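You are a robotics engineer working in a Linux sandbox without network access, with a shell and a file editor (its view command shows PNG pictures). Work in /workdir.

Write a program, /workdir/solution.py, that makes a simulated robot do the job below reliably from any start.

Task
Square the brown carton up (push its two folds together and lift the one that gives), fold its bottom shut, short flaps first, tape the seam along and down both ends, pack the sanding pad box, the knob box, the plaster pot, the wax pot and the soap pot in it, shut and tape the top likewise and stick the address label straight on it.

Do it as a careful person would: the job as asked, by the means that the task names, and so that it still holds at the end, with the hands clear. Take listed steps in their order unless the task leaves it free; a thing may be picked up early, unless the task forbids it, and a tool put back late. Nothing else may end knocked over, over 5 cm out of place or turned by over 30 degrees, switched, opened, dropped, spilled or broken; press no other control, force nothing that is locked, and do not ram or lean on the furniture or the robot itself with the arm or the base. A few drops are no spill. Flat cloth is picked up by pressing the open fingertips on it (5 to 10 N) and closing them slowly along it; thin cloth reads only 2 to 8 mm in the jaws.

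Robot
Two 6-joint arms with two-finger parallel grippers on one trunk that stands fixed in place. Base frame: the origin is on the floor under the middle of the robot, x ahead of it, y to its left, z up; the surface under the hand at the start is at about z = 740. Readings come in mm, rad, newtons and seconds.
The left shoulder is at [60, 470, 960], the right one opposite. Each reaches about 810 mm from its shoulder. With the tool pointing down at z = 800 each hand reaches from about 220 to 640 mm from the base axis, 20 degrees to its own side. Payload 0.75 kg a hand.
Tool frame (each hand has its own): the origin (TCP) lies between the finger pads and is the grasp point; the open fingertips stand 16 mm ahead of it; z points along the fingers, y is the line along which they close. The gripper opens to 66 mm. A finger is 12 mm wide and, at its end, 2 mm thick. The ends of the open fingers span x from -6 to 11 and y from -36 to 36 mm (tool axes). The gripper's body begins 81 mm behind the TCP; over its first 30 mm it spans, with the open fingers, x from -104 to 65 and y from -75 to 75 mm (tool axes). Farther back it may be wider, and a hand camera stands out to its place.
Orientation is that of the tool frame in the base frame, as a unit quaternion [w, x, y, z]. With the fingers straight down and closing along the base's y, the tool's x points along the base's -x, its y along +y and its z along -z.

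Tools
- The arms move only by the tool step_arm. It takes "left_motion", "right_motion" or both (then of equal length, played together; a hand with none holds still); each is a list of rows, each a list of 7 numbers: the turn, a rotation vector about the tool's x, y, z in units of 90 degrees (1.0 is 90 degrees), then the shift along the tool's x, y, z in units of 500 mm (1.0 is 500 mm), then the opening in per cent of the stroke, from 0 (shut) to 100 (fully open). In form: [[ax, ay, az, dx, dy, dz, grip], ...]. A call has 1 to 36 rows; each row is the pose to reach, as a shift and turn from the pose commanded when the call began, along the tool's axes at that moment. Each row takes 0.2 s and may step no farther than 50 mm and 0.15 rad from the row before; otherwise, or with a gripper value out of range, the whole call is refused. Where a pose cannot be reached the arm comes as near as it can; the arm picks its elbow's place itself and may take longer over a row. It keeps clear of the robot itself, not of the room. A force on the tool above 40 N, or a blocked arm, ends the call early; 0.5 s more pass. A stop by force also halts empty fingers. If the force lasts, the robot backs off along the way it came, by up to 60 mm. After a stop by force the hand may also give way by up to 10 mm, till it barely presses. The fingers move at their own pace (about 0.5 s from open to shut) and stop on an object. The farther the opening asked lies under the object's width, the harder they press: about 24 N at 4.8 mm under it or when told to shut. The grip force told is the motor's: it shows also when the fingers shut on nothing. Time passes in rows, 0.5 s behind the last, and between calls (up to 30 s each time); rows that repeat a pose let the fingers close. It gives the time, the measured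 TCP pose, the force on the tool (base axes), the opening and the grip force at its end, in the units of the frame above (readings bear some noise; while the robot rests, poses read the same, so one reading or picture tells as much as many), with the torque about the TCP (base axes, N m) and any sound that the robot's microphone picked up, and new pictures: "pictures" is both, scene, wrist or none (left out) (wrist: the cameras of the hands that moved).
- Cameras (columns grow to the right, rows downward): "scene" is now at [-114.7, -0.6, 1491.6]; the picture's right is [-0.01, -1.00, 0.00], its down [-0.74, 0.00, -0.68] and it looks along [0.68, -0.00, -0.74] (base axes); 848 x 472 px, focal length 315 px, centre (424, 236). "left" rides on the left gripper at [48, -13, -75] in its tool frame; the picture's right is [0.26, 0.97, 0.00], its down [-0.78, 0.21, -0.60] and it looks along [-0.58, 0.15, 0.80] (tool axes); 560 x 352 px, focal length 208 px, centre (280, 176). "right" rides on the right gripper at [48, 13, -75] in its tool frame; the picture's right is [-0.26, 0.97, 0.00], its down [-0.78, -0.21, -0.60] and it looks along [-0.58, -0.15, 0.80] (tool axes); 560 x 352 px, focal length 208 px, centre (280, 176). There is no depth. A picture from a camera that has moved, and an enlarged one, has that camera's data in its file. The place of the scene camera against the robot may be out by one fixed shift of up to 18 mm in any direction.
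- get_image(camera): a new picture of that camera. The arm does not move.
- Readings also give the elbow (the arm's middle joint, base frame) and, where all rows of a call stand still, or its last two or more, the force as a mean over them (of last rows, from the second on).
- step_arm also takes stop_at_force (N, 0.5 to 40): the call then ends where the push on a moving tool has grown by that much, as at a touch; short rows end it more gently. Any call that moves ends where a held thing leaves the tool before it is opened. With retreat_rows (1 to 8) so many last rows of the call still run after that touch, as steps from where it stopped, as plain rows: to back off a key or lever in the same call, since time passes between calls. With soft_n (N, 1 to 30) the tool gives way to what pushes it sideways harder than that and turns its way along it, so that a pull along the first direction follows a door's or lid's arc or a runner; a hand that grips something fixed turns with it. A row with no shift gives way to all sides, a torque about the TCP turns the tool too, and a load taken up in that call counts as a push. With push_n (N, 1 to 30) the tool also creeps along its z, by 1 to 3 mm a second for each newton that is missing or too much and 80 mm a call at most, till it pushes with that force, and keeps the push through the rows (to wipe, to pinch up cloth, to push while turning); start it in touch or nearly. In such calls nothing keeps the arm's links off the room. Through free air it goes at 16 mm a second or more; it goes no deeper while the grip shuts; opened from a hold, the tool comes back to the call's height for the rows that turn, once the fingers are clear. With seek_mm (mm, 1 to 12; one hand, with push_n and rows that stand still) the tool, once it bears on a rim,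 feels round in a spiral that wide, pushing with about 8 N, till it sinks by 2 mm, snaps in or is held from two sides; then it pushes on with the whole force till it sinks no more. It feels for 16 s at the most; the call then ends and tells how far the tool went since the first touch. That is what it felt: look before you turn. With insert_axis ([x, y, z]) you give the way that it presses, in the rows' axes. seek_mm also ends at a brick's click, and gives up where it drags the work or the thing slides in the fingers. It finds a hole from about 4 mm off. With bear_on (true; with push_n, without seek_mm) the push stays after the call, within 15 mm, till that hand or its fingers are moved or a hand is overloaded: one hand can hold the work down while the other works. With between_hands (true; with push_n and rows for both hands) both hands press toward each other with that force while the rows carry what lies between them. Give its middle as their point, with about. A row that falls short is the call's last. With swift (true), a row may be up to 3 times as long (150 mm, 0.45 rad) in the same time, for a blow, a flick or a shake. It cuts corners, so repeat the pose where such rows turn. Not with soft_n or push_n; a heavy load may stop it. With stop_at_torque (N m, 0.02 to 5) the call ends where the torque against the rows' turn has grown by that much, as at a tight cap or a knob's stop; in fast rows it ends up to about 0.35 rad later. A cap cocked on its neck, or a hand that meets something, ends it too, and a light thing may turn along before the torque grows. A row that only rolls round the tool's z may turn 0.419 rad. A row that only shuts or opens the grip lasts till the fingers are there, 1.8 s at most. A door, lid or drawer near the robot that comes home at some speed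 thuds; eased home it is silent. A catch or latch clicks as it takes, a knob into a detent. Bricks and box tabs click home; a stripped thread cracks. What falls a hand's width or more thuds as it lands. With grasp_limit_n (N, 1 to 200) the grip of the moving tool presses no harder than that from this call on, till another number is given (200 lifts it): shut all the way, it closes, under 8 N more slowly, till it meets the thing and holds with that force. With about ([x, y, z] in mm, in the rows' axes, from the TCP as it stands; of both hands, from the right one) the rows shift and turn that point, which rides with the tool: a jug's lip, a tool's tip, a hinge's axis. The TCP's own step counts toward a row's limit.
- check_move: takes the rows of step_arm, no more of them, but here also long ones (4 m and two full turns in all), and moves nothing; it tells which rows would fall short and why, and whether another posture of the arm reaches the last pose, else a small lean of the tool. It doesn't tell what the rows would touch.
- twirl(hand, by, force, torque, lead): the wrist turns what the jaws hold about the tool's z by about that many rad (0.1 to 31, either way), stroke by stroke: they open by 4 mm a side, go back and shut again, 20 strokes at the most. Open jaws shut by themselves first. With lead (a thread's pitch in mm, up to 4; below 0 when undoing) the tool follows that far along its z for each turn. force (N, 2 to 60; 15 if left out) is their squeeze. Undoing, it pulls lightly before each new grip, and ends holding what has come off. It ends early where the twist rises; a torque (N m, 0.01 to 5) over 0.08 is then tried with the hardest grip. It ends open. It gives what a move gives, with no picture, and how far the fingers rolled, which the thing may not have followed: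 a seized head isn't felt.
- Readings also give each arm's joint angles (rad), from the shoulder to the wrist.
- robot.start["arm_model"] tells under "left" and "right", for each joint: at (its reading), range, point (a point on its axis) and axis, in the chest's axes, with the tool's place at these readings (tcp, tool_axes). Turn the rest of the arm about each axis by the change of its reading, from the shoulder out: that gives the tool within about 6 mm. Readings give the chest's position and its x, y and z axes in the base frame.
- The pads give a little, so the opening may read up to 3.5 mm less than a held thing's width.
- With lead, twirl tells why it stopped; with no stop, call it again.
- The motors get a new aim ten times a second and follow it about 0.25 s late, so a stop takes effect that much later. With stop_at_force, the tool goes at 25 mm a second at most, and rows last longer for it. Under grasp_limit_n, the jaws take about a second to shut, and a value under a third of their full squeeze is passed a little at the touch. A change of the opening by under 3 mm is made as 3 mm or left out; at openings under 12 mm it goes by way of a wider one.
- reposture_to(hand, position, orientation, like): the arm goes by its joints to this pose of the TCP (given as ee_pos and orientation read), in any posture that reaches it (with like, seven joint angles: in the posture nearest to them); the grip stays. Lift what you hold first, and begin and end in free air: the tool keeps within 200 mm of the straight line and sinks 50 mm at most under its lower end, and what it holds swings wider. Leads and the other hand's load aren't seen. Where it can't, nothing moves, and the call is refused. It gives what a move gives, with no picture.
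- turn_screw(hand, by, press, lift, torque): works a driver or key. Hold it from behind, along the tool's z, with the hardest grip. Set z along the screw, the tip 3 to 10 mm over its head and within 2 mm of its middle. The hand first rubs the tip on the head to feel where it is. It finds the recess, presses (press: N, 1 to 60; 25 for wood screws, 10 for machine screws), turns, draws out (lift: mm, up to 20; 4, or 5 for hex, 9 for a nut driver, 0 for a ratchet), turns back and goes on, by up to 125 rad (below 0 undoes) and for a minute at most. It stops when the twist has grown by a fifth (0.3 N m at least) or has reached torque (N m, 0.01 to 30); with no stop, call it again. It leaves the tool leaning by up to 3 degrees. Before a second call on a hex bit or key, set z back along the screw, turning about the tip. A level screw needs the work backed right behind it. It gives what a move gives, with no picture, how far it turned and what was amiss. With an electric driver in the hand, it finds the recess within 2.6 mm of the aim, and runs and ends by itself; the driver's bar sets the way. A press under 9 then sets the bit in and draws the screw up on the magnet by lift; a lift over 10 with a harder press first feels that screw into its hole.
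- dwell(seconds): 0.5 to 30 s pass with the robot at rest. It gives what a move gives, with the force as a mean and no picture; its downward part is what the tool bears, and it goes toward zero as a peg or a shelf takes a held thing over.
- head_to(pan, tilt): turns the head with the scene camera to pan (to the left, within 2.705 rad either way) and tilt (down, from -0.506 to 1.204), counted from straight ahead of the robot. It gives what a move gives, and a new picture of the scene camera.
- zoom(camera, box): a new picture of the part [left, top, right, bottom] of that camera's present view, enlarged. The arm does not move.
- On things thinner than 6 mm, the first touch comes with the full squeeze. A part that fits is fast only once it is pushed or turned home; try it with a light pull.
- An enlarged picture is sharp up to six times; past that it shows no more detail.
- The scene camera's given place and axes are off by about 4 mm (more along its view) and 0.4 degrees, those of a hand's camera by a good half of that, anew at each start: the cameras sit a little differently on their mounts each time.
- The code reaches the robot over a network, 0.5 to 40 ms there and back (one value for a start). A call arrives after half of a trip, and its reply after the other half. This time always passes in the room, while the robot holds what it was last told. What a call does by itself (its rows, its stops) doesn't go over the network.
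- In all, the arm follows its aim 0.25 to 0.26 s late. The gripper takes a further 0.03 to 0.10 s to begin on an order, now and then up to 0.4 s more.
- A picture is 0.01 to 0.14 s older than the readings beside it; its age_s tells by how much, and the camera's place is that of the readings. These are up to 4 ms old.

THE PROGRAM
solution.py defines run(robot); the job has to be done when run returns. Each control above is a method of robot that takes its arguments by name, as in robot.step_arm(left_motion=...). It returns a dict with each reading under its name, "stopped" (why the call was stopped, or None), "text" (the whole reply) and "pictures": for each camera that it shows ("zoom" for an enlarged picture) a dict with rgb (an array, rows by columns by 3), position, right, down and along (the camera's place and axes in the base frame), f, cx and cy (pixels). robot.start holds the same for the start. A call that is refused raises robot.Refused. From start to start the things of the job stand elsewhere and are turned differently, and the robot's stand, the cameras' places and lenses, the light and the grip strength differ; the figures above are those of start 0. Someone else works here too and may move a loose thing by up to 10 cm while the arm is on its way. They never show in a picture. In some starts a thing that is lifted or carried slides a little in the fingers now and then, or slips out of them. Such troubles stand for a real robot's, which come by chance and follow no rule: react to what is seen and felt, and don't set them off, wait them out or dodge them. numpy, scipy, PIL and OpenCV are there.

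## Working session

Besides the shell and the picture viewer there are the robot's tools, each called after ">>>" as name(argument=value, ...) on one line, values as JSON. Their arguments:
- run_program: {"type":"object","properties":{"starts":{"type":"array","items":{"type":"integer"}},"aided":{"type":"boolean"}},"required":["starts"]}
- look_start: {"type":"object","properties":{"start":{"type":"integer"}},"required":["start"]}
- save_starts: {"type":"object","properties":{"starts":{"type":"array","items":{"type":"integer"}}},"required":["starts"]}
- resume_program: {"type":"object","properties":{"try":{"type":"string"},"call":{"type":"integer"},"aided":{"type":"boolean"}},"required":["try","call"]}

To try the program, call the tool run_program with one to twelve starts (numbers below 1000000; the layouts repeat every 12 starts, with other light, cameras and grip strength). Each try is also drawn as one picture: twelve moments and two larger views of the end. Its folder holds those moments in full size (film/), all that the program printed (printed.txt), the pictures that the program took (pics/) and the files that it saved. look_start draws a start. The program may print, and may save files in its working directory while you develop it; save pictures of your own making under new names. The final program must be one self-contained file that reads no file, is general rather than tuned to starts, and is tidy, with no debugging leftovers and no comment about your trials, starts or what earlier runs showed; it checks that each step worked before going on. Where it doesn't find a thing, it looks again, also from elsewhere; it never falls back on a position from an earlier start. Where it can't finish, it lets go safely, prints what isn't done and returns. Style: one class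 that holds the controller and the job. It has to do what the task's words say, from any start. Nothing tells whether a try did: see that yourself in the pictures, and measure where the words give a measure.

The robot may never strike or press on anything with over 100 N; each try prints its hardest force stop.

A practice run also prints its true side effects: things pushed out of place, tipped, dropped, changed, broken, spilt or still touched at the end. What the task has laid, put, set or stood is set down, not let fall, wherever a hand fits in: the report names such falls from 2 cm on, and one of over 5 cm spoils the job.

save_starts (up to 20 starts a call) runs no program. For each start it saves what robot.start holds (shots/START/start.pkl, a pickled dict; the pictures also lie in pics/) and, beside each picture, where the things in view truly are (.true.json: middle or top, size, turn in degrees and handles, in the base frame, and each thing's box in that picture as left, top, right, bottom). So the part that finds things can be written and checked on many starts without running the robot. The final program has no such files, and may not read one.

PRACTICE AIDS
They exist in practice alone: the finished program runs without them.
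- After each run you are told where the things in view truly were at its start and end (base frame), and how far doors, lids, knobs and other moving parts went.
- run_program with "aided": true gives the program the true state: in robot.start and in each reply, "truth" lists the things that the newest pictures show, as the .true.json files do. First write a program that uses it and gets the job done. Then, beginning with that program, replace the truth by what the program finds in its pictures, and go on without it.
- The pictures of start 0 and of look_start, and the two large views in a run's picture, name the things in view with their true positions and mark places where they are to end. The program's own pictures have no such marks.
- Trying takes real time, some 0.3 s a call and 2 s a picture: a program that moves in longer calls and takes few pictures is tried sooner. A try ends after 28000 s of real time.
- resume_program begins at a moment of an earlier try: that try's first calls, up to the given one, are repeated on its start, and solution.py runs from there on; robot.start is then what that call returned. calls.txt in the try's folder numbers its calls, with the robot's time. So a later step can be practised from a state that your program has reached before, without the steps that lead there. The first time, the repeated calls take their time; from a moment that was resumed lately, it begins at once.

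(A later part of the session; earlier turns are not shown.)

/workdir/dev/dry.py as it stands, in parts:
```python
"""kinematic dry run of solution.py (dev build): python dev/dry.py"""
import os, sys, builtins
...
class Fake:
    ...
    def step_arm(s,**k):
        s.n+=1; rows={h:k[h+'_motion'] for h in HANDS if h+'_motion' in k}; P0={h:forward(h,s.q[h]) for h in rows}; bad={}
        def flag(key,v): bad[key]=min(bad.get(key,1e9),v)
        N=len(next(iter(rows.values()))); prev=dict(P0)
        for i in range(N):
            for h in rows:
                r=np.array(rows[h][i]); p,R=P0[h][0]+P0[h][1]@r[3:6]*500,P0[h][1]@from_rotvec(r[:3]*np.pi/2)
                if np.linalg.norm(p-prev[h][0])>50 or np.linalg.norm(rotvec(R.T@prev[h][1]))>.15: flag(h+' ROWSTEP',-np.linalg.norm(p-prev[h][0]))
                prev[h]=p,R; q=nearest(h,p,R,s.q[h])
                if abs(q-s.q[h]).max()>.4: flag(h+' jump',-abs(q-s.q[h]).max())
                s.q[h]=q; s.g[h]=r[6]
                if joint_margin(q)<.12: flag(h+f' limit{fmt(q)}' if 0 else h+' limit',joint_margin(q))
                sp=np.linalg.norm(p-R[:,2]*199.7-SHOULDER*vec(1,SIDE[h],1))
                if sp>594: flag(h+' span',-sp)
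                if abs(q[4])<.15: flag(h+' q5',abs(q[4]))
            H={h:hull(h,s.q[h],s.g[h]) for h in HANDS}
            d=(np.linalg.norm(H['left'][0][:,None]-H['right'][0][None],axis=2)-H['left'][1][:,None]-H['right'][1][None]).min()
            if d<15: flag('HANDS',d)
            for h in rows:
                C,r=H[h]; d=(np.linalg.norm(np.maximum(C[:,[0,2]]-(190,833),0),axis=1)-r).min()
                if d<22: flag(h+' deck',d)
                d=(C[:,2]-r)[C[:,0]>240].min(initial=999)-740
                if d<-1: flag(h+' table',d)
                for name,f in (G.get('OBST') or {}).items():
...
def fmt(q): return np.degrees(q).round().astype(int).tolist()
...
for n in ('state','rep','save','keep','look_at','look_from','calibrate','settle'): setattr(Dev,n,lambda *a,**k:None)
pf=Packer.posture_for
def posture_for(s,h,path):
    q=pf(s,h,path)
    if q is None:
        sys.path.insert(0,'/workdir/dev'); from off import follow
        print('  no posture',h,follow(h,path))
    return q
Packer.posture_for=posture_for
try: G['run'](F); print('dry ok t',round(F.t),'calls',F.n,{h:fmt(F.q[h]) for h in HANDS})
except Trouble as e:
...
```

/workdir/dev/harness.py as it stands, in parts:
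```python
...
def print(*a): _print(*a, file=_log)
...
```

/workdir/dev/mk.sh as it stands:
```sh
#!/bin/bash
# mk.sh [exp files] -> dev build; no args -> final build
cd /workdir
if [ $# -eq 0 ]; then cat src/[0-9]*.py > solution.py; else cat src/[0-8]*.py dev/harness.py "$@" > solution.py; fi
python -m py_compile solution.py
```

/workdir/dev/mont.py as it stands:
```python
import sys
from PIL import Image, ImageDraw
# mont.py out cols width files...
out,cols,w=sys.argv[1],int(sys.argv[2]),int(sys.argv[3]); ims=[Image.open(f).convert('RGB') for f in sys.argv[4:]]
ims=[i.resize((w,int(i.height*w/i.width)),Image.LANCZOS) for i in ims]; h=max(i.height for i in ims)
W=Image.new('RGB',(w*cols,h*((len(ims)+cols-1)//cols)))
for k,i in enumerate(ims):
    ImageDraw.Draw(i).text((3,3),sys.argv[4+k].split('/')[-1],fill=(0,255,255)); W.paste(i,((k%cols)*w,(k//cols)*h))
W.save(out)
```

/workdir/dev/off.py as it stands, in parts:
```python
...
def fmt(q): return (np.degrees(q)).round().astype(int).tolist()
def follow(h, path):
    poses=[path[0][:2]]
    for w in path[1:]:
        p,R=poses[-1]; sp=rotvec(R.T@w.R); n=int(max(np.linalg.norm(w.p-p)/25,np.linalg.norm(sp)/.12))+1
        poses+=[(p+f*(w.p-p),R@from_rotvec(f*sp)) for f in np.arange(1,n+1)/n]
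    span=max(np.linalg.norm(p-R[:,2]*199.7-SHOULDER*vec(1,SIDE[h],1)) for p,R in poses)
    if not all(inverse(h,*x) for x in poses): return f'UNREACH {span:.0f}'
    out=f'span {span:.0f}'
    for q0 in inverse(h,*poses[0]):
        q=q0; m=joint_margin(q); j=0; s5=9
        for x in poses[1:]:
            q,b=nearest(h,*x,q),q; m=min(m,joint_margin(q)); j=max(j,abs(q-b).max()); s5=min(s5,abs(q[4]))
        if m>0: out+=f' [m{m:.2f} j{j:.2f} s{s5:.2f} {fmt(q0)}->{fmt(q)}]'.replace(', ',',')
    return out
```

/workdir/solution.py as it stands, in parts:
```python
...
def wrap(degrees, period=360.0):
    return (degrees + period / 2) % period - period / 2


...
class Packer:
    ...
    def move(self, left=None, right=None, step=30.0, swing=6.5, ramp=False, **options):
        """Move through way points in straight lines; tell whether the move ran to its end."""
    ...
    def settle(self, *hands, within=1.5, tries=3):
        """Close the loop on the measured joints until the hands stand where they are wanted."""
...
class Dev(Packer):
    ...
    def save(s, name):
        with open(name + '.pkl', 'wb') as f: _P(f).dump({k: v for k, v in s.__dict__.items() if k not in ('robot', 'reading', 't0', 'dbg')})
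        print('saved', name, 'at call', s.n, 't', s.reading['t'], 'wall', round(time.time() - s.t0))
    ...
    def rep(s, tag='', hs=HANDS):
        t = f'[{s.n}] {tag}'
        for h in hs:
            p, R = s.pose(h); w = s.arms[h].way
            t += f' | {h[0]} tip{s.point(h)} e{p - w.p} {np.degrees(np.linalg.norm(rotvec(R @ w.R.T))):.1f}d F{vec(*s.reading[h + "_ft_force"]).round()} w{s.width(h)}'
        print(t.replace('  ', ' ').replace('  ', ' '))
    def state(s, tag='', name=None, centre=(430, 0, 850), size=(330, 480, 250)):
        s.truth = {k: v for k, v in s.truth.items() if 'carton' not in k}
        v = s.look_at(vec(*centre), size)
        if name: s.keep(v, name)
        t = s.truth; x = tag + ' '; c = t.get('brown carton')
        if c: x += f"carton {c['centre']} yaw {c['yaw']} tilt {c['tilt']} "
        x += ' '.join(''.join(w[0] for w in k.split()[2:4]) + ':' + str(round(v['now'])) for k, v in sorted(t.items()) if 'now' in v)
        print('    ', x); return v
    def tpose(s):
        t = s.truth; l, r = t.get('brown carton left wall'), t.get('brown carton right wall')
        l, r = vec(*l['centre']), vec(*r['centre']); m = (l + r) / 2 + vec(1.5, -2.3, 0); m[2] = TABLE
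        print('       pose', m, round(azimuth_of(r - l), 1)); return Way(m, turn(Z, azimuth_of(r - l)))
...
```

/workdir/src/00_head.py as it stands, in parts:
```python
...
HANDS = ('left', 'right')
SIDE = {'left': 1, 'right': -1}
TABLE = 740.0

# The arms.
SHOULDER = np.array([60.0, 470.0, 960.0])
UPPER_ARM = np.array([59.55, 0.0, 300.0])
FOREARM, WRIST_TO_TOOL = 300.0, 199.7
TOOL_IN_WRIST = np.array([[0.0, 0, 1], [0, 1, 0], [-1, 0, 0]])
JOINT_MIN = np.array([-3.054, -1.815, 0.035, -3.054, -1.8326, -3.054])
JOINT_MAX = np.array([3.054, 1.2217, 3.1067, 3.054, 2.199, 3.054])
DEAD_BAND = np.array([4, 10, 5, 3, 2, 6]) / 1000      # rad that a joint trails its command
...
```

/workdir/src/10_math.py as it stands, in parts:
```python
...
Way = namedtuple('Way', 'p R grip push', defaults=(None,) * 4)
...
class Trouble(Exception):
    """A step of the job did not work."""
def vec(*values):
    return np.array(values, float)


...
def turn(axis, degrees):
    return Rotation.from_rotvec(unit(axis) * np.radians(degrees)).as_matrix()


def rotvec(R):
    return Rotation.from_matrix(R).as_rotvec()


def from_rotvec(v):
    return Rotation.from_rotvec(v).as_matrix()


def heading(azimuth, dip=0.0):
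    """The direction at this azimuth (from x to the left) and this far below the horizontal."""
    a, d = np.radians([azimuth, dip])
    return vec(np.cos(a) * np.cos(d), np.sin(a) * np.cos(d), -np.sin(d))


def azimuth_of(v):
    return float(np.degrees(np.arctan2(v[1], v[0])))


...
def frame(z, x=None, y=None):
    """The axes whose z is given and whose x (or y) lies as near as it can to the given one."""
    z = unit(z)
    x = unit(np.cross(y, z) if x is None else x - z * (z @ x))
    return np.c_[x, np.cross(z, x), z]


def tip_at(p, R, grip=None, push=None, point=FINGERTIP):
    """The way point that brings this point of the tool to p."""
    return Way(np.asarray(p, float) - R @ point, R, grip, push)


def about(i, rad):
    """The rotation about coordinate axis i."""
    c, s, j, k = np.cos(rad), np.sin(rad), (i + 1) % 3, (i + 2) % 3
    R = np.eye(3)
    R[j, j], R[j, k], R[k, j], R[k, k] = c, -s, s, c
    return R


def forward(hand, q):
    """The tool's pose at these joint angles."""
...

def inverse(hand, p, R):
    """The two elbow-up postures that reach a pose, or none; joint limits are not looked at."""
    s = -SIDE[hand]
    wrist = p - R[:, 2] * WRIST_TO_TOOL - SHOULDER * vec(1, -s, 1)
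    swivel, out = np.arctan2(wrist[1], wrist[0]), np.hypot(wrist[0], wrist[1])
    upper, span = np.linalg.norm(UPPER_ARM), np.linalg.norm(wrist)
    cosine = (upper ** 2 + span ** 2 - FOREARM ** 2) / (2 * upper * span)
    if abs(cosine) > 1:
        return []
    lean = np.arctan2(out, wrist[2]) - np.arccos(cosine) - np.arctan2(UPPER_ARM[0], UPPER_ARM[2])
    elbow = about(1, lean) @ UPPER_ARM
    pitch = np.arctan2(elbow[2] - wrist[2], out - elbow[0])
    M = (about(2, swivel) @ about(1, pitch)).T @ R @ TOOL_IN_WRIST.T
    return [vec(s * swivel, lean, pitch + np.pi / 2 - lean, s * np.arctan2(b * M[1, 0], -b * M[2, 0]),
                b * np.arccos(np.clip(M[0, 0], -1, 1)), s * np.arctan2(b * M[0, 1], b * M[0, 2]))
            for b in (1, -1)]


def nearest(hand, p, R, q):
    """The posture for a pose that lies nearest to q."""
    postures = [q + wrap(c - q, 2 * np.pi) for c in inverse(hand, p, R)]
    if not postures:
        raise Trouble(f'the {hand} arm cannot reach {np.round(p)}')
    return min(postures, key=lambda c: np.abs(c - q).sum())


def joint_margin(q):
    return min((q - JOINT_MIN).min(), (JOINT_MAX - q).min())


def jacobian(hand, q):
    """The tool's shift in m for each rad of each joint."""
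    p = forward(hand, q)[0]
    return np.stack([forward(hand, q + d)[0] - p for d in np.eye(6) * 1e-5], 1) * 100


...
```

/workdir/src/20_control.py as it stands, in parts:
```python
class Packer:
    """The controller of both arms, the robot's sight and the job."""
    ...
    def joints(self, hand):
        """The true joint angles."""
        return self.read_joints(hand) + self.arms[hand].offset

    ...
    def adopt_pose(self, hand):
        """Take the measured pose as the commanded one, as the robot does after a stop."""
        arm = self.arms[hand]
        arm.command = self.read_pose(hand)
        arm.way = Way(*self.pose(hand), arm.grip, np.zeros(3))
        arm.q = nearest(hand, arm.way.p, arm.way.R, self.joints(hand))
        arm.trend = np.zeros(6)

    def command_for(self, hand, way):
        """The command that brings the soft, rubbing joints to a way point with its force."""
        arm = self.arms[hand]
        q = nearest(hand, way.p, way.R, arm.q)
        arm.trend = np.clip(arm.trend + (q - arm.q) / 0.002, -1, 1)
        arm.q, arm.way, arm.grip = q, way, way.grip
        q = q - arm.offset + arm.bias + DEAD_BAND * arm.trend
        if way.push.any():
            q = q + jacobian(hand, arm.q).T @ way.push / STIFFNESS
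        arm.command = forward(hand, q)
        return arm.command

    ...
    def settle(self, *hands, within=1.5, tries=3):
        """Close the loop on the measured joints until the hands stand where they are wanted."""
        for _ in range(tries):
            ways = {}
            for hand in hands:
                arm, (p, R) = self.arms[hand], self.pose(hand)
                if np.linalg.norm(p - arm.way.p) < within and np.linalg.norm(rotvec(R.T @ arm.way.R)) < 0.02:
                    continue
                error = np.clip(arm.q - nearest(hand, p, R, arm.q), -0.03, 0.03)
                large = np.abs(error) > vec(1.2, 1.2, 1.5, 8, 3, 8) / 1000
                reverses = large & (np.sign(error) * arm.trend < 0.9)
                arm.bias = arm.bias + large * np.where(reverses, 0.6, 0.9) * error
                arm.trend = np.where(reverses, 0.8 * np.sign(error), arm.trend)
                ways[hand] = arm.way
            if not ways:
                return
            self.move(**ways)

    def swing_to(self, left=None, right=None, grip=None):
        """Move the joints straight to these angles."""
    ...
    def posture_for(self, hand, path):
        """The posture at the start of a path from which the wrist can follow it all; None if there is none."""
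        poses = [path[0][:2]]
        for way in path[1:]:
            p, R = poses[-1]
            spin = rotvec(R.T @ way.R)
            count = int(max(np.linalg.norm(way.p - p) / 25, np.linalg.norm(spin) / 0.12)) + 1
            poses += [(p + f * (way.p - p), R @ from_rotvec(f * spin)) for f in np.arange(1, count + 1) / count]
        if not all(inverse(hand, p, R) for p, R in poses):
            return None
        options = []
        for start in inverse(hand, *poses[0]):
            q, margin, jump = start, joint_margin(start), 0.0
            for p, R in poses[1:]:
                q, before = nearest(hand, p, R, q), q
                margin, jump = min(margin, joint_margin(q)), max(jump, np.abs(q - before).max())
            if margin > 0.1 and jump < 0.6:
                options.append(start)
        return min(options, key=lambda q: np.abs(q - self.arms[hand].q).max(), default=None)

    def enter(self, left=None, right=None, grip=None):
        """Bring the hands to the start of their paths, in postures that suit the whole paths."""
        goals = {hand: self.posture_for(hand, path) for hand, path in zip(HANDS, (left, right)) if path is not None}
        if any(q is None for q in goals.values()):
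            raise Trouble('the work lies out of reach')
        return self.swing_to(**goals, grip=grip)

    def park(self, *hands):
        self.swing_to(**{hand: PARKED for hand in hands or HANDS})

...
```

```bash
cd /workdir; python - <<'E'
s=open('src/10_math.py').read()
a=s.index('def inverse'); b=s.index('def joint_margin')
s=s[:a]+'''def inverse(hand, p, R):
    """The joint angles for a pose, with the elbow up and the wrist bent down; limits are not looked at."""
    s = -SIDE[hand]
    wrist = p - R[:, 2] * WRIST_TO_TOOL - SHOULDER * vec(1, -s, 1)
    swivel, out = np.arctan2(wrist[1], wrist[0]), np.hypot(wrist[0], wrist[1])
    upper, span = np.linalg.norm(UPPER_ARM), np.linalg.norm(wrist)
    cosine = (upper ** 2 + span ** 2 - FOREARM ** 2) / (2 * upper * span)
    if abs(cosine) > 1:
        raise Trouble(f'the {hand} arm cannot reach {np.round(p)}')
    lean = np.arctan2(out, wrist[2]) - np.arccos(cosine) - np.arctan2(UPPER_ARM[0], UPPER_ARM[2])
    elbow = about(1, lean) @ UPPER_ARM
    pitch = np.arctan2(elbow[2] - wrist[2], out - elbow[0])
    M = (about(2, swivel) @ about(1, pitch)).T @ R @ TOOL_IN_WRIST.T
    return vec(s * swivel, lean, pitch + np.pi / 2 - lean, s * np.arctan2(M[1, 0], -M[2, 0]),
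               np.arccos(np.clip(M[0, 0], -1, 1)), s * np.arctan2(M[0, 1], M[0, 2]))


def ease(hand, path):
    """How far, in rad, the arm stays from its limits along a path; below zero it cannot follow it."""
    poses = [path[0][:2]]
    for way in path[1:]:
        p, R = poses[-1]
        spin = rotvec(R.T @ way.R)
        count = int(max(np.linalg.norm(way.p - p) / 25, np.linalg.norm(spin) / 0.12)) + 1
        poses += [(p + f * (way.p - p), R @ from_rotvec(f * spin)) for f in np.arange(1, count + 1) / count]
    try:
        q = np.unwrap([inverse(hand, p, R) for p, R in poses], axis=0)
    except Trouble:
        return -1.0
    return min((q - JOINT_MIN).min(), (JOINT_MAX - q).min())


'''+s[s.index('def jacobian'):]
open('src/10_math.py','w').write(s)
s=open('src/00_head.py').read()
s=s.replace("JOINT_MIN = np.array([-3.054, -1.815, 0.035, -3.054, -1.8326, -3.054])","JOINT_MIN = np.array([-3.0, -1.77, 0.35, -3.0, 0.15, -3.0])   # short of a straight elbow or wrist")
s=s.replace("JOINT_MAX = np.array([3.054, 1.2217, 3.1067, 3.054, 2.199, 3.054])","JOINT_MAX = np.array([3.0, 1.17, 3.05, 3.0, 2.15, 3.0])")
open('src/00_head.py','w').write(s)
s=open('src/20_control.py').read()
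s=s.replace("nearest(hand, arm.way.p, arm.way.R, self.joints(hand))","inverse(hand, arm.way.p, arm.way.R)").replace("nearest(hand, way.p, way.R, arm.q)","inverse(hand, way.p, way.R)").replace("nearest(hand, p, R, arm.q)","inverse(hand, p, R)")
a=s.index('    def posture_for'); b=s.index('    def park')
s=s[:a]+'''    def enter(self, left=None, right=None, grip=None):
        """Swing the hands to the start of their paths, after checking that they can follow them."""
        paths = {hand: path for hand, path in zip(HANDS, (left, right)) if path is not None}
        if any(ease(hand, path) < 0 for hand, path in paths.items()):
            raise Trouble('the work lies out of reach')
        return self.swing_to(**{hand: inverse(hand, *path[0][:2]) for hand, path in paths.items()}, grip=grip)

'''+s[b:]
open('src/20_control.py','w').write(s)
s=open('dev/off.py').read()
s=s[:s.index('def follow')]+'''def follow(h, path):
    span=max(np.linalg.norm(w.p-w.R[:,2]*199.7-SHOULDER*vec(1,SIDE[h],1)) for w in path)
    try: return f'ease {ease(h,path):.2f} span {span:.0f} '+' '.join(str(fmt(inverse(h,w.p,w.R))).replace(' ','') for w in (path if len(path)<4 else [path[0],path[len(path)//2],path[-1]]))
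    except Trouble: return f'UNREACH span {span:.0f}'
'''
open('dev/off.py','w').write(s)
s=open('dev/dry.py').read()
s=s.replace("q=nearest(h,p,R,s.q[h])","q=inverse(h,p,R)").replace("if joint_margin(q)<.12: flag(h+f' limit{fmt(q)}' if 0 else h+' limit',joint_margin(q))","m=np.minimum(q-JOINT_MIN,JOINT_MAX-q)\n                if m.min()<.05: flag(h+f' limit{m.argmin()+1}',m.min())")
s=s.replace("                if sp>594: flag(h+' span',-sp)\n                if abs(q[4])<.15: flag(h+' q5',abs(q[4]))\n","")
a=s.index('pf=Packer.posture_for'); b=s.index("try: G['run']")
s=s[:a]+'''en=Packer.enter
def enter(s,left=None,right=None,grip=None):
    for h,path in zip(HANDS,(left,right)):
        if path is not None and ease(h,path)<0:
            sys.path.insert(0,'/workdir/dev'); from off import follow
            print('  no posture',h,follow(h,path))
    return en(s,left,right,grip)
Packer.enter=enter
'''+s[b:]
open('dev/dry.py','w').write(s)
E
grep -n "nearest\|joint_margin" src/* dev/dry.py dev/harness.py; dev/mk.sh dev/e1.py; python dev/dry.py
python - <<'E'
import sys; sys.path.insert(0,'/workdir/dev')
from off import *
for q3 in (10,15,20,25,30):
    q=np.radians([30,20,q3,0,60,0]); p,R=forward('left',q); print(q3,np.linalg.norm(p-R[:,2]*199.7-SHOULDER))
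E
```

```text
dry ok t 19 calls 10 {'left': [35, 47, 30, 34, 78, -54], 'right': [56, 10, 90, 31, 47, -49]}
10 605.8184938001125
15 605.5249422720301
20 604.0788474714949
25 601.4829628996921
30 597.7422313850669
```

>>> resume_program(try="027_start6", call=96, aided=true)

```text
start 6: the program ran to its end; ended at 177 s after 17 calls; force stops 1, the hardest at 40 N; side effects: none; picture: runs/030_start6/film.png
truly, at the start (base frame, mm): brown carton middle [435.0, 80.0, 742.0], turned -90.0 degrees; sanding pad box middle [567.0, 392.0, 766.0], turned 114.0 degrees; brown carton inside top [390.0, 80.0, 828.0], turned -90.0 degrees; knob box middle [665.0, 388.0, 769.0], turned 114.0 degrees; plaster pot middle [502.0, 317.0, 780.0], turned 114.0 degrees; wax pot middle [630.0, 466.0, 769.0], turned 114.0 degrees; soap pot middle [467.0, 396.0, 783.0], turned 114.0 degrees; address label middle [439.0, -445.0, 815.0], turned -90.0 degrees; brown carton back bottom flap middle [341.0, -90.0, 752.0], turned to 0.0 degrees (shut 90.0, open 0.0); brown carton back wall middle [435.0, -90.0, 752.0], turned to 178.0 degrees (shut 90.0, open 0.0); brown carton front bottom flap middle [341.0, 80.0, 742.0], turned to 0.0 degrees (shut 90.0, open 0.0); brown carton left bottom flap middle [345.0, 115.0, 749.0], turned to 0.0 degrees (shut 90.0, open 0.0); brown carton back top flap middle [529.0, -90.0, 752.0], turned to 0.0 degrees (shut 90.0, open 0.0); brown carton left wall middle [435.0, 115.0, 749.0], turned to 2.0 degrees (shut 90.0, open 0.0); brown carton front top flap middle [529.0, 80.0, 742.0], turned to 0.0 degrees (shut 90.0, open 0.0); brown carton left top flap middle [525.0, 115.0, 749.0], turned to 0.0 degrees (shut 90.0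, open 0.0)
truly, at the end (base frame, mm): brown carton middle [325.0, -35.0, 876.0], turned -75.0 degrees; sanding pad box middle [567.0, 392.0, 766.0], turned 114.0 degrees; knob box middle [665.0, 388.0, 769.0], turned 114.0 degrees; plaster pot middle [502.0, 317.0, 780.0], turned 114.0 degrees; wax pot middle [630.0, 466.0, 769.0], turned 114.0 degrees; soap pot middle [467.0, 396.0, 783.0], turned 114.0 degrees; address label middle [439.0, -445.0, 815.0], turned -90.0 degrees; brown carton back bottom flap middle [493.0, 4.0, 970.0], turned to 1.4 degrees (shut 90.0, open 0.0); brown carton front bottom flap middle [326.0, -35.0, 970.0], turned to 1.3 degrees (shut 90.0, open 0.0); brown carton left bottom flap middle [388.0, 62.0, 937.0], turned to 71.3 degrees (shut 90.0, open 0.0); brown carton back wall middle [495.0, 4.0, 876.0], turned to 91.6 degrees (shut 90.0, open 0.0); brown carton right bottom flap middle [431.0, -94.0, 937.0], turned to 71.2 degrees (shut 90.0, open 0.0); brown carton left wall middle [379.0, 102.0, 876.0], turned to 88.4 degrees (shut 90.0, open 0.0); brown carton right wall middle [441.0, -134.0, 876.0], turned to 88.4 degrees (shut 90.0, open 0.0); brown carton front top flap middle [328.0, -35.0, 783.0], turned to 3.8 degrees (shut 90.0, open 0.0); brown carton back top flap middle [495.0, 4.0, 783.0], turned to -0.3 degrees (shut 90.0, open 0.0)
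truly, parts that move: brown carton back bottom flap turns from 90 (shut) to 0 (open) degrees: 0 at the start, -0.3 to 7.7 on the way, 1.4 at the end; brown carton back wall turns from 90 (shut) to 0 (open) degrees: 178 at the start, 89.5 to 178 on the way, 91.6 at the end; brown carton front bottom flap turns from 90 (shut) to 0 (open) degrees: 0 at the start, 0 to 7.8 on the way, 1.3 at the end; brown carton left bottom flap turns from 90 (shut) to 0 (open) degrees: 0 at the start, 0 to 139.6 on the way, 71.3 at the end; brown carton back top flap turns from 90 (shut) to 0 (open) degrees: 0 at the start, -0.3 to 0 on the way, -0.3 at the end; brown carton left wall turns from 90 (shut) to 0 (open) degrees: 2 at the start, 2 to 90.5 on the way, 88.4 at the end; brown carton front top flap turns from 90 (shut) to 0 (open) degrees: 0 at the start, 0 to 4.1 on the way, 3.8 at the end; brown carton left top flap turns from 90 (shut) to 0 (open) degrees: 0 at the start, 0 to 0.1 on the way, 0.1 at the end
```

```bash
cd /workdir; cat runs/030_start6/log.txt; python dev/mont.py tmp/m.png 3 600 runs/030_start6/f?.png
```

```text
[102] 0 | l tip[494.9 21.2 994.2] e[10.4 9.4 2.3] 1.7d F[15. -5. 3.] w0.0 | r tip[307.8 11.5 989.4] e[-7.5 1.3 -2.4] 1.4d F[-8. -7. 1.] w0.0
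     0 carton [315.0, -15.0, 876.0] yaw -85.0 tilt 90 bb:7 bw:90 fb:7 ft:3 lb:72 lw:90 rb:71 rw:90
[104] 1 | l tip[496.3 36.1 995.1] e[28.8 24.5 7.1] 4.3d F[20. -2. 5.] w0.0 | r tip[314.9 14.4 989.6] e[-17.8 4. 1.7] 2.1d F[-17. -11. 5.] w0.0
     1 carton [321.0, -13.0, 876.0] yaw -80.0 tilt 90 bb:8 bw:90 fb:8 ft:4 lb:72 lw:90 rb:71 rw:90
[106] 2 | l tip[501.6 51.9 996.1] e[52.1 40.6 22.5] 7.5d F[28. 4. 12.] w0.0 | r tip[326.7 18.6 989.8] e[-24.9 7.8 16.3] 3.1d F[-26. -20. 16.] w0.0
     2 carton [332.0, -10.0, 876.0] yaw -76.0 tilt 90 bb:8 bw:90 fb:8 ft:3 lb:72 lw:90 rb:72 rw:90
   [108] STOPPED stopped in row 4 (left hand): the arm was blocked (hand on something outside); the commanded pose is now the measured one
[108] 3 | l tip[501.9 61.5 999.3] e[0. 0. 0.] 0.0d F[-6. 4. -2.] w0.0 | r tip[327.8 19.6 989.1] e[0. 0. 0.] 0.0d F[-3. -2. -1.] w0.0
     3 carton [337.0, -9.0, 876.0] yaw -72.0 tilt 90 bb:6 bw:90 fb:6 ft:4 lb:72 lw:90 rb:72 rw:90
   [110] STOPPED stopped in row 13 (left hand): the force on the tool passed its limit at 40 N (the readings are from after the stop); the commanded pose is now the measured one
[110] 4 | l tip[ 506. 67.1 1001.2] e[0. 0. 0.] 0.0d F[0. 0. 2.] w0.0 | r tip[328.6 19.6 970.9] e[0. 0. 0.] 0.0d F[ 0. -1. 1.] w0.0
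     4 carton [341.0, -9.0, 876.0] yaw -70.0 tilt 90 bb:6 bw:90 fb:7 ft:4 lb:72 lw:90 rb:71 rw:90
saved long at call 111 t 172.8 wall 38
   [112] !! stops so far: 2, the hardest at 40 N
     rel carton [325.0, -35.0, 876.0] yaw -75.0 tilt 90 bb:1 bw:92 fb:1 ft:4 lb:71 lw:88 rb:71 rw:88
```

View /workdir/tmp/m.png

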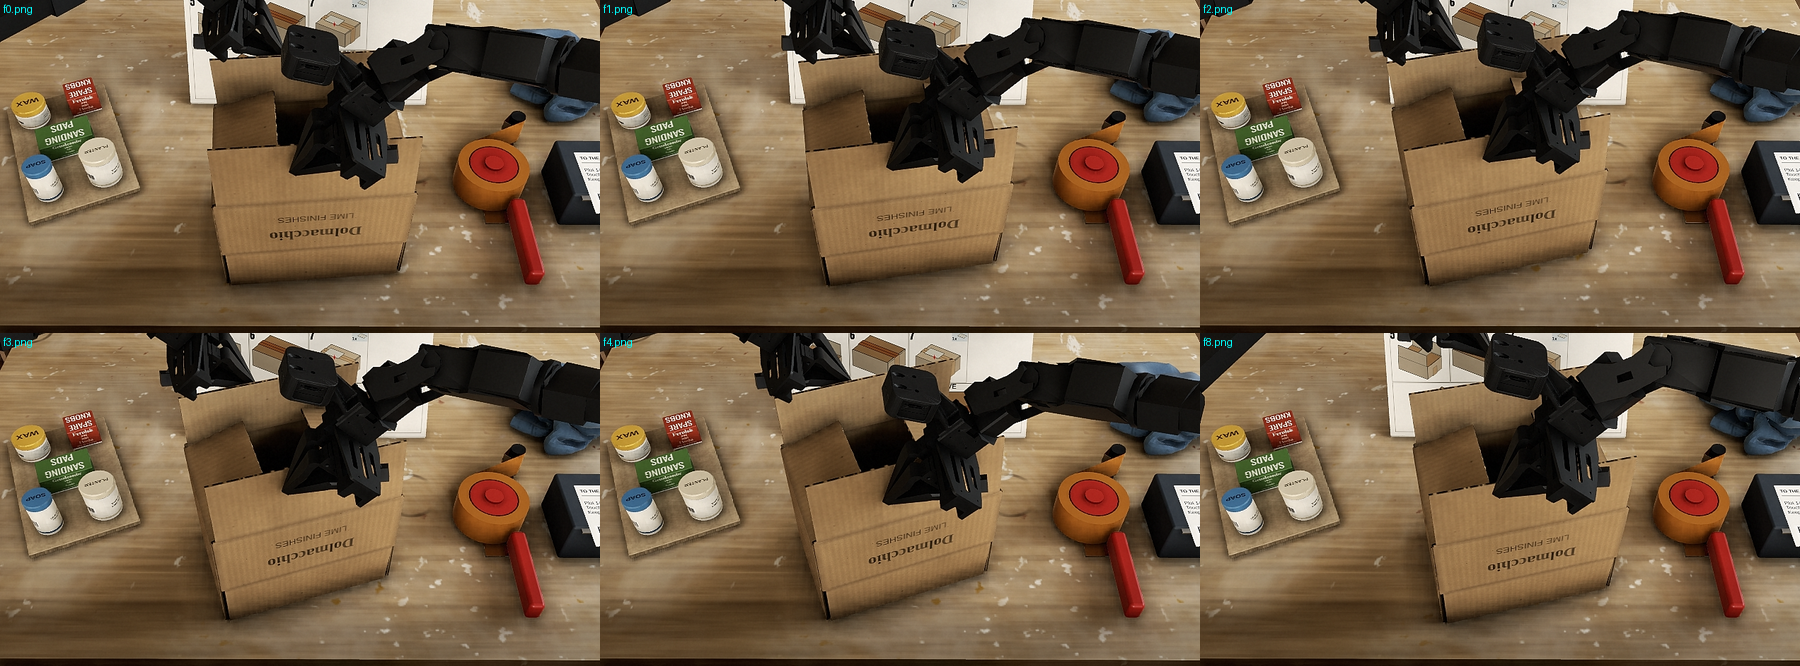

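```bash
cd /workdir
python -c "import mujoco" ; nproc; cat > dev/geo.py <<'E'
from off import *
def hand_points(gap):
    """surface points in tool axes: dict part -> Nx3"""
    out={}
    for name,s in (('outer',1),('inner',-1)):
        P=[]
        for d in np.arange(0,87,2.):
            hw=6+.33*min(d,68); y0=gap/2+.14*d; y1=gap/2+2+.36*min(d,75)
            P+=[(2+x,s*y,16-d) for x in np.linspace(-hw,hw,7) for y in (y0,y1)]
        out[name]=np.array(P)
    def box(x,y,z): return np.array([(a,b,c) for a in np.linspace(*x,6) for b in np.linspace(*y,max(3,int((y[1]-y[0])/6))) for c in np.linspace(*z,5)])
    out['rail']=box((-22,22),(-75,75),(-100,-70)); out['stick']=box((40,65),(-25,25),(-88,-66)); out['d405']=box((-110,-50),(-24,24),(-135,-87)); out['wrist']=box((-30,30),(-30,30),(-200,-100))
    return out
def analyse(way,org,E,S):
    B=np.c_[E,S,Z]; txt=''
    for name,Pn in hand_points(way.grip*.66).items():
        Q=(Pn@way.R.T+way.p-org)@B; e,s,z=Q.T
        for lab,ss in (('L',s),('L2',170-s)):
            r=np.hypot(ss,z); m=(e>-2)&(e<242)&(r<86)&(z>0)
            if m.any():
                ph=np.degrees(np.arctan2(ss,z))[m]; th=ph+np.degrees(np.arcsin(np.clip(3.5/r[m],0,1)))
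                if name=='inner' and lab=='L': txt+=f' in<={ph.min():.0f}(r{r[m][ph.argmin()]:.0f})'
                elif lab=='L': txt+=f' {name}>={th.max():.0f}(r{r[m][th.argmax()]:.0f},e{e[m][th.argmax()]:.0f})'+(f'[min {ph.min():.0f}]' if name!='outer' else '')
                else: txt+=f' [2:{name} {ph.min():.0f}..{th.max():.0f}]'
        r=np.hypot(e,z+3.75); m=(s>2)&(s<168)&(r<85)&((z>-3)|(e>0))
        if m.any():
            ps=np.degrees(np.arctan2(e,z+3.75)+np.arcsin(np.clip(3.5/r,0,1)))[m]
            if ps.max()>-10: txt+=f' {name}:S>={ps.max():.0f}(r{r[m][ps.argmax()]:.0f})'
        m=((abs(e+2)<3)&(s>-4)&(s<174))|((abs(s+2)<3)&(e>-4))
        if m.any() and z[m].min()<8: txt+=f' {name}:rim{z[m].min():.0f}'
    return txt
def fork(carton,rim,hand,tip,roll,gap,dip,finger=-1,splay=0):
    E,S=SIDE[hand]*carton.R[:,0],-SIDE[hand]*carton.R[:,1]
    org=carton.p+rim*Z-120*E-85*S
    R=frame(heading(azimuth_of(E)+splay,dip),x=-Z)@turn(Z,roll*RS)
    return tip_at(org+np.c_[E,S,Z]@tip,R,gap/.66,point=vec(2,finger*gap/2,16)),org,E,S
RS=1
if __name__=='__main__':
    for az,c in ((-40,(400,-45)),):
        carton=Way(vec(*c,TABLE),turn(Z,az))
        w,*_=fork(carton,186,'right',(0,0,0),30,66,35); print('y',w.R[:,1])
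        K=[((-30,45,60),0,66,35),((-6,45,52),0,66,35),((22,45,44),10,66,35),((40,44,24),20,66,35),((46,44,-4),35,66,35),((46,44,-6),50,54,35),((46,44,-6),70,42,35),((46,44,-6),90,34,35),
           ((46,52,-6),35,66,35),((46,52,-6),90,36,35),((46,52,-6),90,36,28),((40,52,-6),90,36,32)]
        for k in K:
            w,*g=fork(carton,186,'right',*k); print(k,analyse(w,*g),'\n     ',follow('right',[w]))
E
cd dev; python geo.py
```

```text
2
y [-0.8 -0.5  0.4]
((-30, 45, 60), 0, 66, 35)  
      ease 0.11 span 585 [16,49,41,50,117,-111]
((-6, 45, 52), 0, 66, 35)  inner:S>=1(r61) 
      ease 0.20 span 571 [18,45,50,49,112,-114]
((22, 45, 44), 10, 66, 35)  outer>=-12(r85,e15) in<=36(r86) inner:S>=29(r58) 
      ease 0.28 span 556 [21,41,58,49,107,-105]
((40, 44, 24), 20, 66, 35)  outer>=-9(r85,e30) in<=41(r85) inner:S>=63(r43) 
      ease 0.35 span 543 [23,39,64,49,103,-97]
((46, 44, -4), 35, 66, 35)  outer>=1(r84,e32) in<=53(r85) inner:S>=157(r3) inner:rim-2 rail>=20(r84,e-0)[min -14] rail:S>=2(r84) 
      ease 0.41 span 538 [25,41,66,49,100,-84]
((46, 44, -6), 50, 54, 35)  outer>=30(r34,e72) outer:S>=70(r73) in<=60(r82) inner:S>=187(r3) inner:rim-3 rail>=24(r82,e-1)[min -14] rail:S>=4(r85) 
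      ease 0.40 span 546 [25,43,62,49,101,-67]
((46, 44, -6), 70, 42, 35)  outer>=56(r45,e70) outer:S>=70(r73) in<=68(r35) inner:S>=127(r4) inner:rim-1 rail>=28(r84,e-2)[min 4] rail:S>=4(r84) 
      ease 0.38 span 556 [26,45,58,50,101,-45]
((46, 44, -6), 90, 34, 35)  outer>=70(r55,e66) outer:S>=72(r70) in<=49(r27) inner:S>=99(r45) inner:rim5 rail>=25(r84,e-0)[min 17] rail:S>=2(r81) stick>=8(r70,e-1)[min -15] stick:S>=5(r79) 
      ease 0.34 span 563 [26,47,55,50,102,-24]
((46, 52, -6), 35, 66, 35)  outer>=10(r29,e71) outer:S>=60(r77) in<=60(r86) inner:S>=195(r1) inner:rim-4 rail>=26(r85,e-0)[min -20] rail:S>=4(r85) 
      ease 0.40 span 545 [25,42,63,49,100,-82]
((46, 52, -6), 90, 36, 35)  outer>=71(r63,e67) outer:S>=71(r72) in<=58(r34) inner:S>=99(r45) inner:rim5 rail>=25(r85,e0)[min 22] rail:S>=3(r82) stick>=14(r72,e-1)[min -9] stick:S>=5(r80) 
      ease 0.31 span 570 [26,49,51,50,103,-22]
((46, 52, -6), 90, 36, 28)  outer>=69(r63,e63) outer:S>=68(r69) in<=69(r32) inner:S>=131(r4) inner:rim-1 rail:S>=-2(r82) stick:S>=-2(r74) 
      ease 0.26 span 573 [25,52,49,56,106,-23]
((40, 52, -6), 90, 36, 32)  outer>=70(r63,e59) outer:S>=67(r65) in<=69(r34) inner:S>=101(r39) inner:rim1 rail:S>=-5(r80) stick:S>=-2(r78) 
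      ease 0.28 span 574 [25,51,49,53,105,-22]
```

```bash
cd /workdir/dev; cat > t.py <<'E'
from geo import *
carton=Way(vec(400,-45,TABLE),turn(Z,-40))
for I,dip,sp in (((36,46,-4),36,0),((36,42,-4),38,0),((38,46,-4),36,-8)):
  print()
  for rho,D in ((20,66),(35,66),(50,62),(65,58),(80,54),(90,52),(100,50),(110,50),(100,60),(115,60)):
    w,*g=fork(carton,186,'right',I,rho,D,dip,splay=sp); print(I,dip,sp,rho,D,analyse(w,*g),follow('right',[w])[:18])
E
python t.py
```

```text
(36, 46, -4) 36 0 20 66  outer>=-8(r80,e12) in<=52(r81) inner:S>=153(r3) inner:rim-2 rail:S>=-4(r83) ease 0.40 span 540
(36, 46, -4) 36 0 35 66  outer>=2(r85,e24) in<=57(r80) inner:S>=165(r2) inner:rim-3 rail:S>=-4(r85) ease 0.39 span 543
(36, 46, -4) 36 0 50 62  outer>=21(r39,e66) outer:S>=63(r72) in<=64(r76) inner:S>=160(r2) inner:rim-3 rail:S>=-4(r85) ease 0.38 span 550
(36, 46, -4) 36 0 65 58  outer>=38(r49,e68) outer:S>=61(r77) in<=69(r74) inner:S>=123(r4) inner:rim-1 rail:S>=-4(r85) ease 0.37 span 557
(36, 46, -4) 36 0 80 54  outer>=50(r58,e68) outer:S>=60(r79) in<=66(r31) inner:S>=100(r34) inner:rim2 rail:S>=-4(r84) stick:S>=-7(r74) ease 0.35 span 563
(36, 46, -4) 36 0 90 52  outer>=57(r64,e67) outer:S>=60(r79) in<=59(r31) inner:S>=99(r35) inner:rim4 rail:S>=-5(r82) stick>=8(r86,e-0)[min -5] stick:S>=-1(r84) ease 0.34 span 568
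(36, 46, -4) 36 0 100 50  outer>=63(r70,e64) outer:S>=62(r75) in<=51(r32) inner:S>=100(r34) inner:rim2 rail:S>=-4(r85) stick>=13(r85,e-2)[min 1] stick:S>=-1(r83) ease 0.32 span 572
(36, 46, -4) 36 0 110 50  outer>=67(r76,e62) outer:S>=63(r72) in<=45(r34) inner:S>=103(r4) inner:rim-0 rail:S>=-4(r85) stick>=14(r85,e-2)[min -2] stick:S>=-0(r84) ease 0.30 span 576
(36, 46, -4) 36 0 100 60  outer>=58(r76,e70) outer:S>=59(r84) in<=51(r32) inner:S>=100(r34) inner:rim2 rail:S>=-4(r85) stick>=6(r84,e-2)[min -6] stick:S>=-2(r82) ease 0.32 span 572
(36, 46, -4) 36 0 115 60  outer>=66(r86,e66) outer:S>=60(r78) in<=41(r36) inner:S>=123(r4) inner:rim-1 rail:S>=-4(r84) stick>=6(r84,e-2)[min 0] stick:S>=-1(r84) ease 0.28 span 579

(36, 42, -4) 38 0 20 66  outer>=-11(r82,e15) in<=48(r81) inner:S>=127(r4) inner:rim-1 rail:S>=-3(r83) ease 0.42 span 536
(36, 42, -4) 38 0 35 66  outer>=-0(r85,e27) in<=54(r78) inner:S>=140(r3) inner:rim-2 rail:S>=-3(r83) ease 0.41 span 539
(36, 42, -4) 38 0 50 62  outer>=16(r37,e68) outer:S>=63(r75) in<=61(r75) inner:S>=138(r3) inner:rim-1 rail:S>=-3(r84) ease 0.40 span 545
(36, 42, -4) 38 0 65 58  outer>=35(r46,e70) outer:S>=62(r77) in<=66(r72) inner:S>=102(r34) inner:rim1 rail:S>=-2(r85) ease 0.39 span 552
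(36, 42, -4) 38 0 80 54  outer>=49(r55,e69) outer:S>=62(r79) in<=60(r28) inner:S>=100(r34) inner:rim3 rail:S>=-2(r85) stick>=-1(r82,e-1)[min -7] ease 0.38 span 559
(36, 42, -4) 38 0 90 52  outer>=56(r61,e68) outer:S>=62(r79) in<=52(r28) inner:S>=99(r35) inner:rim6 rail:S>=-3(r83) stick>=5(r81,e-2)[min -15] stick:S>=1(r85) ease 0.37 span 563
(36, 42, -4) 38 0 100 50  outer>=62(r66,e66) outer:S>=63(r76) in<=42(r30) inner:S>=100(r34) inner:rim3 rail:S>=-2(r85) stick>=10(r86,e1)[min -9] stick:S>=1(r84) ease 0.35 span 567
(36, 42, -4) 38 0 110 50  outer>=67(r72,e64) outer:S>=64(r73) in<=36(r33) inner:S>=102(r34) inner:rim1 rail:S>=-3(r84) stick>=15(r85,e0)[min -5] stick:S>=1(r84) ease 0.33 span 571
(36, 42, -4) 38 0 100 60  outer>=57(r72,e72) outer:S>=60(r85) in<=42(r30) inner:S>=100(r34) inner:rim3 rail:S>=-3(r84) stick>=10(r84,e0)[min -10] stick:S>=-0(r82) ease 0.36 span 568
(36, 42, -4) 38 0 115 60  outer>=66(r82,e68) outer:S>=62(r79) in<=32(r35) inner:S>=102(r34) inner:rim1 rail:S>=-3(r84) stick>=17(r86,e0)[min -5] stick:S>=1(r83) ease 0.32 span 574

(38, 46, -4) 36 -8 20 66  outer>=-10(r81,e23) in<=49(r77) inner:S>=136(r3) inner:rim-2 rail>=2(r79,e-2)[min -26] rail:S>=-0(r81) ease 0.53 span 517
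(38, 46, -4) 36 -8 35 66  outer>=5(r31,e70) in<=56(r74) inner:S>=155(r2) inner:rim-2 rail>=14(r85,e-1)[min -29] rail:S>=1(r84) ease 0.53 span 521
(38, 46, -4) 36 -8 50 62  outer>=27(r41,e73) outer:S>=66(r78) in<=62(r72) inner:S>=158(r3) inner:rim-2 rail>=9(r85,e1)[min -15] rail:S>=1(r84) ease 0.51 span 528
(38, 46, -4) 36 -8 65 58  outer>=42(r51,e73) outer:S>=63(r82) in<=67(r69) inner:S>=104(r4) inner:rim-0 rail>=7(r83,e-1)[min -2] rail:S>=0(r85) stick>=-11(r73,e-1)[min -22] ease 0.49 span 535
(38, 46, -4) 36 -8 80 54  outer>=53(r62,e70) outer:S>=62(r82) in<=54(r25) inner:S>=100(r37) inner:rim3 rail>=10(r86,e1)[min 8] rail:S>=0(r84) stick>=-1(r75,e0)[min -23] ease 0.46 span 542
(38, 46, -4) 36 -8 90 52  outer>=59(r68,e67) outer:S>=61(r81) in<=44(r26) inner:S>=99(r36) inner:rim4 rail:S>=-2(r82) stick>=5(r86,e7)[min -19] stick:S>=5(r83) ease 0.44 span 547
(38, 46, -4) 36 -8 100 50  outer>=64(r73,e64) outer:S>=62(r75) in<=36(r29) inner:S>=100(r36) inner:rim2 rail:S>=-1(r83) stick>=10(r84,e5)[min -15] stick:S>=4(r82) ease 0.42 span 551
(38, 46, -4) 36 -8 110 50  outer>=68(r79,e61) outer:S>=62(r71) in<=28(r32) inner:S>=101(r35) inner:rim-0 rail:S>=-1(r85) stick>=14(r84,e3)[min -11] stick:S>=4(r83) ease 0.40 span 555
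(38, 46, -4) 36 -8 100 60  outer>=60(r80,e70) outer:S>=59(r85) in<=36(r29) inner:S>=100(r36) inner:rim2 rail:S>=-2(r82) stick>=10(r83,e4)[min -13] stick:S>=3(r81) ease 0.42 span 552
(38, 46, -4) 36 -8 115 60  outer>=64(r85,e66) outer:S>=60(r76) in<=25(r35) inner:S>=129(r3) inner:rim-1 rail:S>=-2(r84) stick>=16(r84,e2)[min -12] stick:S>=4(r84) ease 0.39 span 558
```

```bash
cd /workdir; cat > src/55_fold.py <<'E'

    # ---------------------------------------------------------------- turning the carton over

    @staticmethod
    def per_hand(stages):
        """A list of way points for both hands, as one path for each hand."""
        return {hand: [stage[hand] for stage in stages] for hand in stages[0]}

    def stand_up(self, sleeve):
        """Take the lying sleeve by its short bottom flaps, stand it bottom up and turn it to the work place."""
        def holds(centre, height, azimuth, roll, depth=28, grip=0.0, dips=(20, 20)):
            R = turn(Z, azimuth) @ turn(X, -roll)
            return {hand: tip_at(vec(*centre, TABLE + height) + R @ vec(-SIDE[hand] * 121.75, depth - 131, 0),
                                 R @ frame(heading(90, dip), x=-Z), grip) for hand, dip in zip(HANDS, dips)}

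        start, azimuth, middle = sleeve.p[:2], azimuth_of(sleeve.R[:, 0]), vec(385, -15)
        approach = [holds(start, height, azimuth, 0, depth, 80, (dip, dip))
                    for height, depth, dip in ((200, -20, 30), (95, -12, 30), (88.5, 28, 20))]
        rolling = [holds(start + f * (middle - start), 88.5 * np.cos(f * np.pi / 2) + 135 * np.sin(f * np.pi / 2)
                         + 36 * np.sqrt(f * (1 - f)), azimuth + f * wrap(-90 - azimuth), 90 * f)
                   for f in np.linspace(0, 1, 7)]
        turning = [holds(middle + f * (WORK_PLACE - middle), height, -90 + f * (WORK_AZIMUTH + 90), 90, dips=(10, -25))
                   for f, height in ((0, 135), (0, 147), (0.33, 147), (0.67, 147), (1, 147), (1, 134))]
        self.enter(**self.per_hand(approach + rolling + turning), grip=80)
        self.move(**approach[1])
        self.settle(*HANDS, within=2.5)
        self.move(**approach[2], step=15)
        self.move(**rolling[0])
        self.move(**self.per_hand(rolling[1:-1]), step=20, swing=5)
        self.move(**rolling[-1], step=8, swing=3)
        self.move(Way(grip=45.0), Way(grip=45.0))
        self.move(**{hand: way._replace(grip=45.0) for hand, way in turning[0].items()})
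        self.move(**turning[0])
        self.rep('regripped'); self.state('regripped', 'r0')
        self.move(**self.per_hand(turning[1:-1]), step=20, swing=5)
        self.move(**turning[-1], step=5)
        self.rep('down'); self.state('down', 'r1')
        self.move(Way(grip=60.0), Way(grip=60.0))
        self.move(**holds(WORK_PLACE, 134, WORK_AZIMUTH, 90, -40, 60, (10, -25)), step=20)

    # ---------------------------------------------------------------- folding the flaps

    @staticmethod
    def fork(rim, hand, tip, roll, gap, dip=36, finger=-1, push=(0, 0, 0)):
        """The open fingers astride a long flap, pointing in from the hand's own end of the carton.

        tip is where the inner (-1) or outer (1) finger ends: so far in from the end, in from the hinge of the
        long flap and above it; push is along the same axes. A roll lifts the outer finger over the inner one.
        """
        axes = np.c_[SIDE[hand] * rim.R[:, 0], -SIDE[hand] * rim.R[:, 1], Z]
        R = frame(heading(azimuth_of(axes[:, 0]), dip), x=-Z) @ turn(Z, roll)
        return tip_at(rim.p + axes @ (tip - vec(120, 85, 0)), R, gap / 0.66, axes @ push, vec(2, finger * gap / 2, 16))

    def fold_flaps(self, rim):
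        """Fold the short flaps and hold them down until a long one lies on them; the left hand ends holding all."""
        def short(angle, radius, roll, force=0.0):
            c, s = np.cos(np.radians(angle)), np.sin(np.radians(angle))
            return {hand: self.fork(rim, hand, (radius * s - 7 * c, 46, radius * c + 9 * s - 4), roll, 66,
                                    push=(force * c, 0, -force * s)) for hand in HANDS}

        def far_long(angle, roll, force, gap=66, radius=62):
            c, s = np.cos(np.radians(angle)), np.sin(np.radians(angle))
            return self.fork(rim, 'left', (60, radius * s - 4 * c, radius * c + 6 * s), roll, gap, 42, 1,
                             (0, force * c, -force * s))

        S = lambda tag: (self.rep(tag), self.state(tag, 'f' + tag, rim.p, (360, 360, 260)))
        shorts = [short(-35, 85, 5), short(-15, 50, 10), short(0, 48, 10), short(30, 45, 15, 2), short(60, 40, 20, 4),
                  short(85, 38, 25, 6), short(108, 38, 25, 8)]
        near_long = [self.fork(rim, 'right', (36, 46, -6), roll, gap, push=(0, 0, -force))
                     for roll, gap, force in ((35, 66, 8), (50, 62, 9), (65, 56, 11), (78, 50, 12))]
        self.enter(**self.per_hand(shorts), grip=100.0)
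        self.move(**shorts[1])
        self.settle(*HANDS, within=2.5)
        self.move(**self.per_hand(shorts[2:5]), step=10)
        S('0')
        self.move(**self.per_hand(shorts[5:]), step=10)
        S('1')
        self.move(right=near_long[:2], swing=4, ramp=True)
        S('2')
        self.move(right=near_long[2:], swing=4, ramp=True)
        S('3'); self.save('near')
        self.move(left=[self.fork(rim, 'left', (36, 46, 20), 20, 66), far_long(-8, -25, 0)], step=12)
        S('4')
        self.move(left=[far_long(0, -25, 0), far_long(20, -25, 1), far_long(45, -25, 3), far_long(60, -20, 4)], step=10)
        S('5')
        self.move(left=far_long(62, 0, 6), swing=4)
        S('6')
        self.move(right=[self.fork(rim, 'right', (36, 46, 6), 70, 62), self.fork(rim, 'right', (-25, 46, 30), 70, 62)], step=12)
        S('7')
        self.move(left=self.fork(rim, 'left', (50, 85, 3), 0, 50, 42, 0, (0, 0, -12)), step=8, ramp=True)
        S('8')
E
python - <<'E'
s=open('/workdir/src/00_head.py').read()
s=s.replace("TABLE = 740.0\n","TABLE = 740.0\nWORK_PLACE, WORK_AZIMUTH = np.array([400.0, -45.0]), -40.0   # where both arms reach all of the carton\n")
open('/workdir/src/00_head.py','w').write(s)
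E
cat > dev/e1.py <<'E'
def run(robot):
    b=Dev(robot,'026_start6/sq')
    b.stand_up(Way(vec(443,-14,TABLE),turn(Z,-89)))
    b.state('stands','r2'); b.save('stand')
    c=Way(vec(*WORK_PLACE,TABLE),turn(Z,WORK_AZIMUTH)) if DRY else b.tpose()
    b.fold_flaps(Way(c.p+186*Z,c.R)); b.save('shut')
E
grep -n "stand_on" -B6 -A3 runs/027_start6/solution.py | tail -22; dev/mk.sh dev/e1.py; python dev/dry.py
```

```text
586-            roll = f * np.pi / 2
587-            p = start.p + f * (end.p - start.p)
588-            p[2] = TABLE + heights[0] * np.cos(roll) + heights[1] * np.sin(roll) + 18 * np.sqrt(4 * f * (1 - f))
589-            poses.append(Way(p, turn(Z, f * swivel) @ start.R @ turn(X, -90 * f)))
590-        return poses
591-
592:    def stand_on_top_flaps(self, sleeve, place):
593-        """Take the lying sleeve by its short bottom flaps and stand it up, bottom uppermost."""
594-        def holds(pose, depth, grip):
595-            return {hand: tip_at(pose.p + pose.R @ vec(-SIDE[hand] * 121.75, depth - 131, 0),
--
688-        print('       pose', m, round(azimuth_of(r - l), 1)); return Way(m, turn(Z, azimuth_of(r - l)))
689-def run(robot):
690-    b=Dev(robot,'026_start6/sq')
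691-    b.swing_to(*[np.radians([20,-10,110,0,80,0])]*2)
692-    b.state('lying'); s=b.tpose()
693-    place=Way(vec(385,-10,TABLE),turn(Z,-90))
694:    b.stand_on_top_flaps(s,place); b.state('stands','r2',size=(330,480,330)); b.save('stand')
695-    b.fold_short_flaps(b.tpose(),186); b.state('folded','f9',size=(330,480,330)); b.save('short')
  dry[2] stand_up:586 {'left deck': -9.89, 'right deck': -7.92}
  dry[3] stand_up:588 {'left deck': 0.73, 'right deck': 4.53}
  dry[4] stand_up:589 {'left deck': 20.67, 'right deck': 21.84}
  dry[14] fold_flaps:632 {'right limit5': 0.02}
dry ok t 47 calls 24 {'left': [66, 19, 105, -53, 24, 70], 'right': [20, 53, 35, 51, 116, -37]}
```

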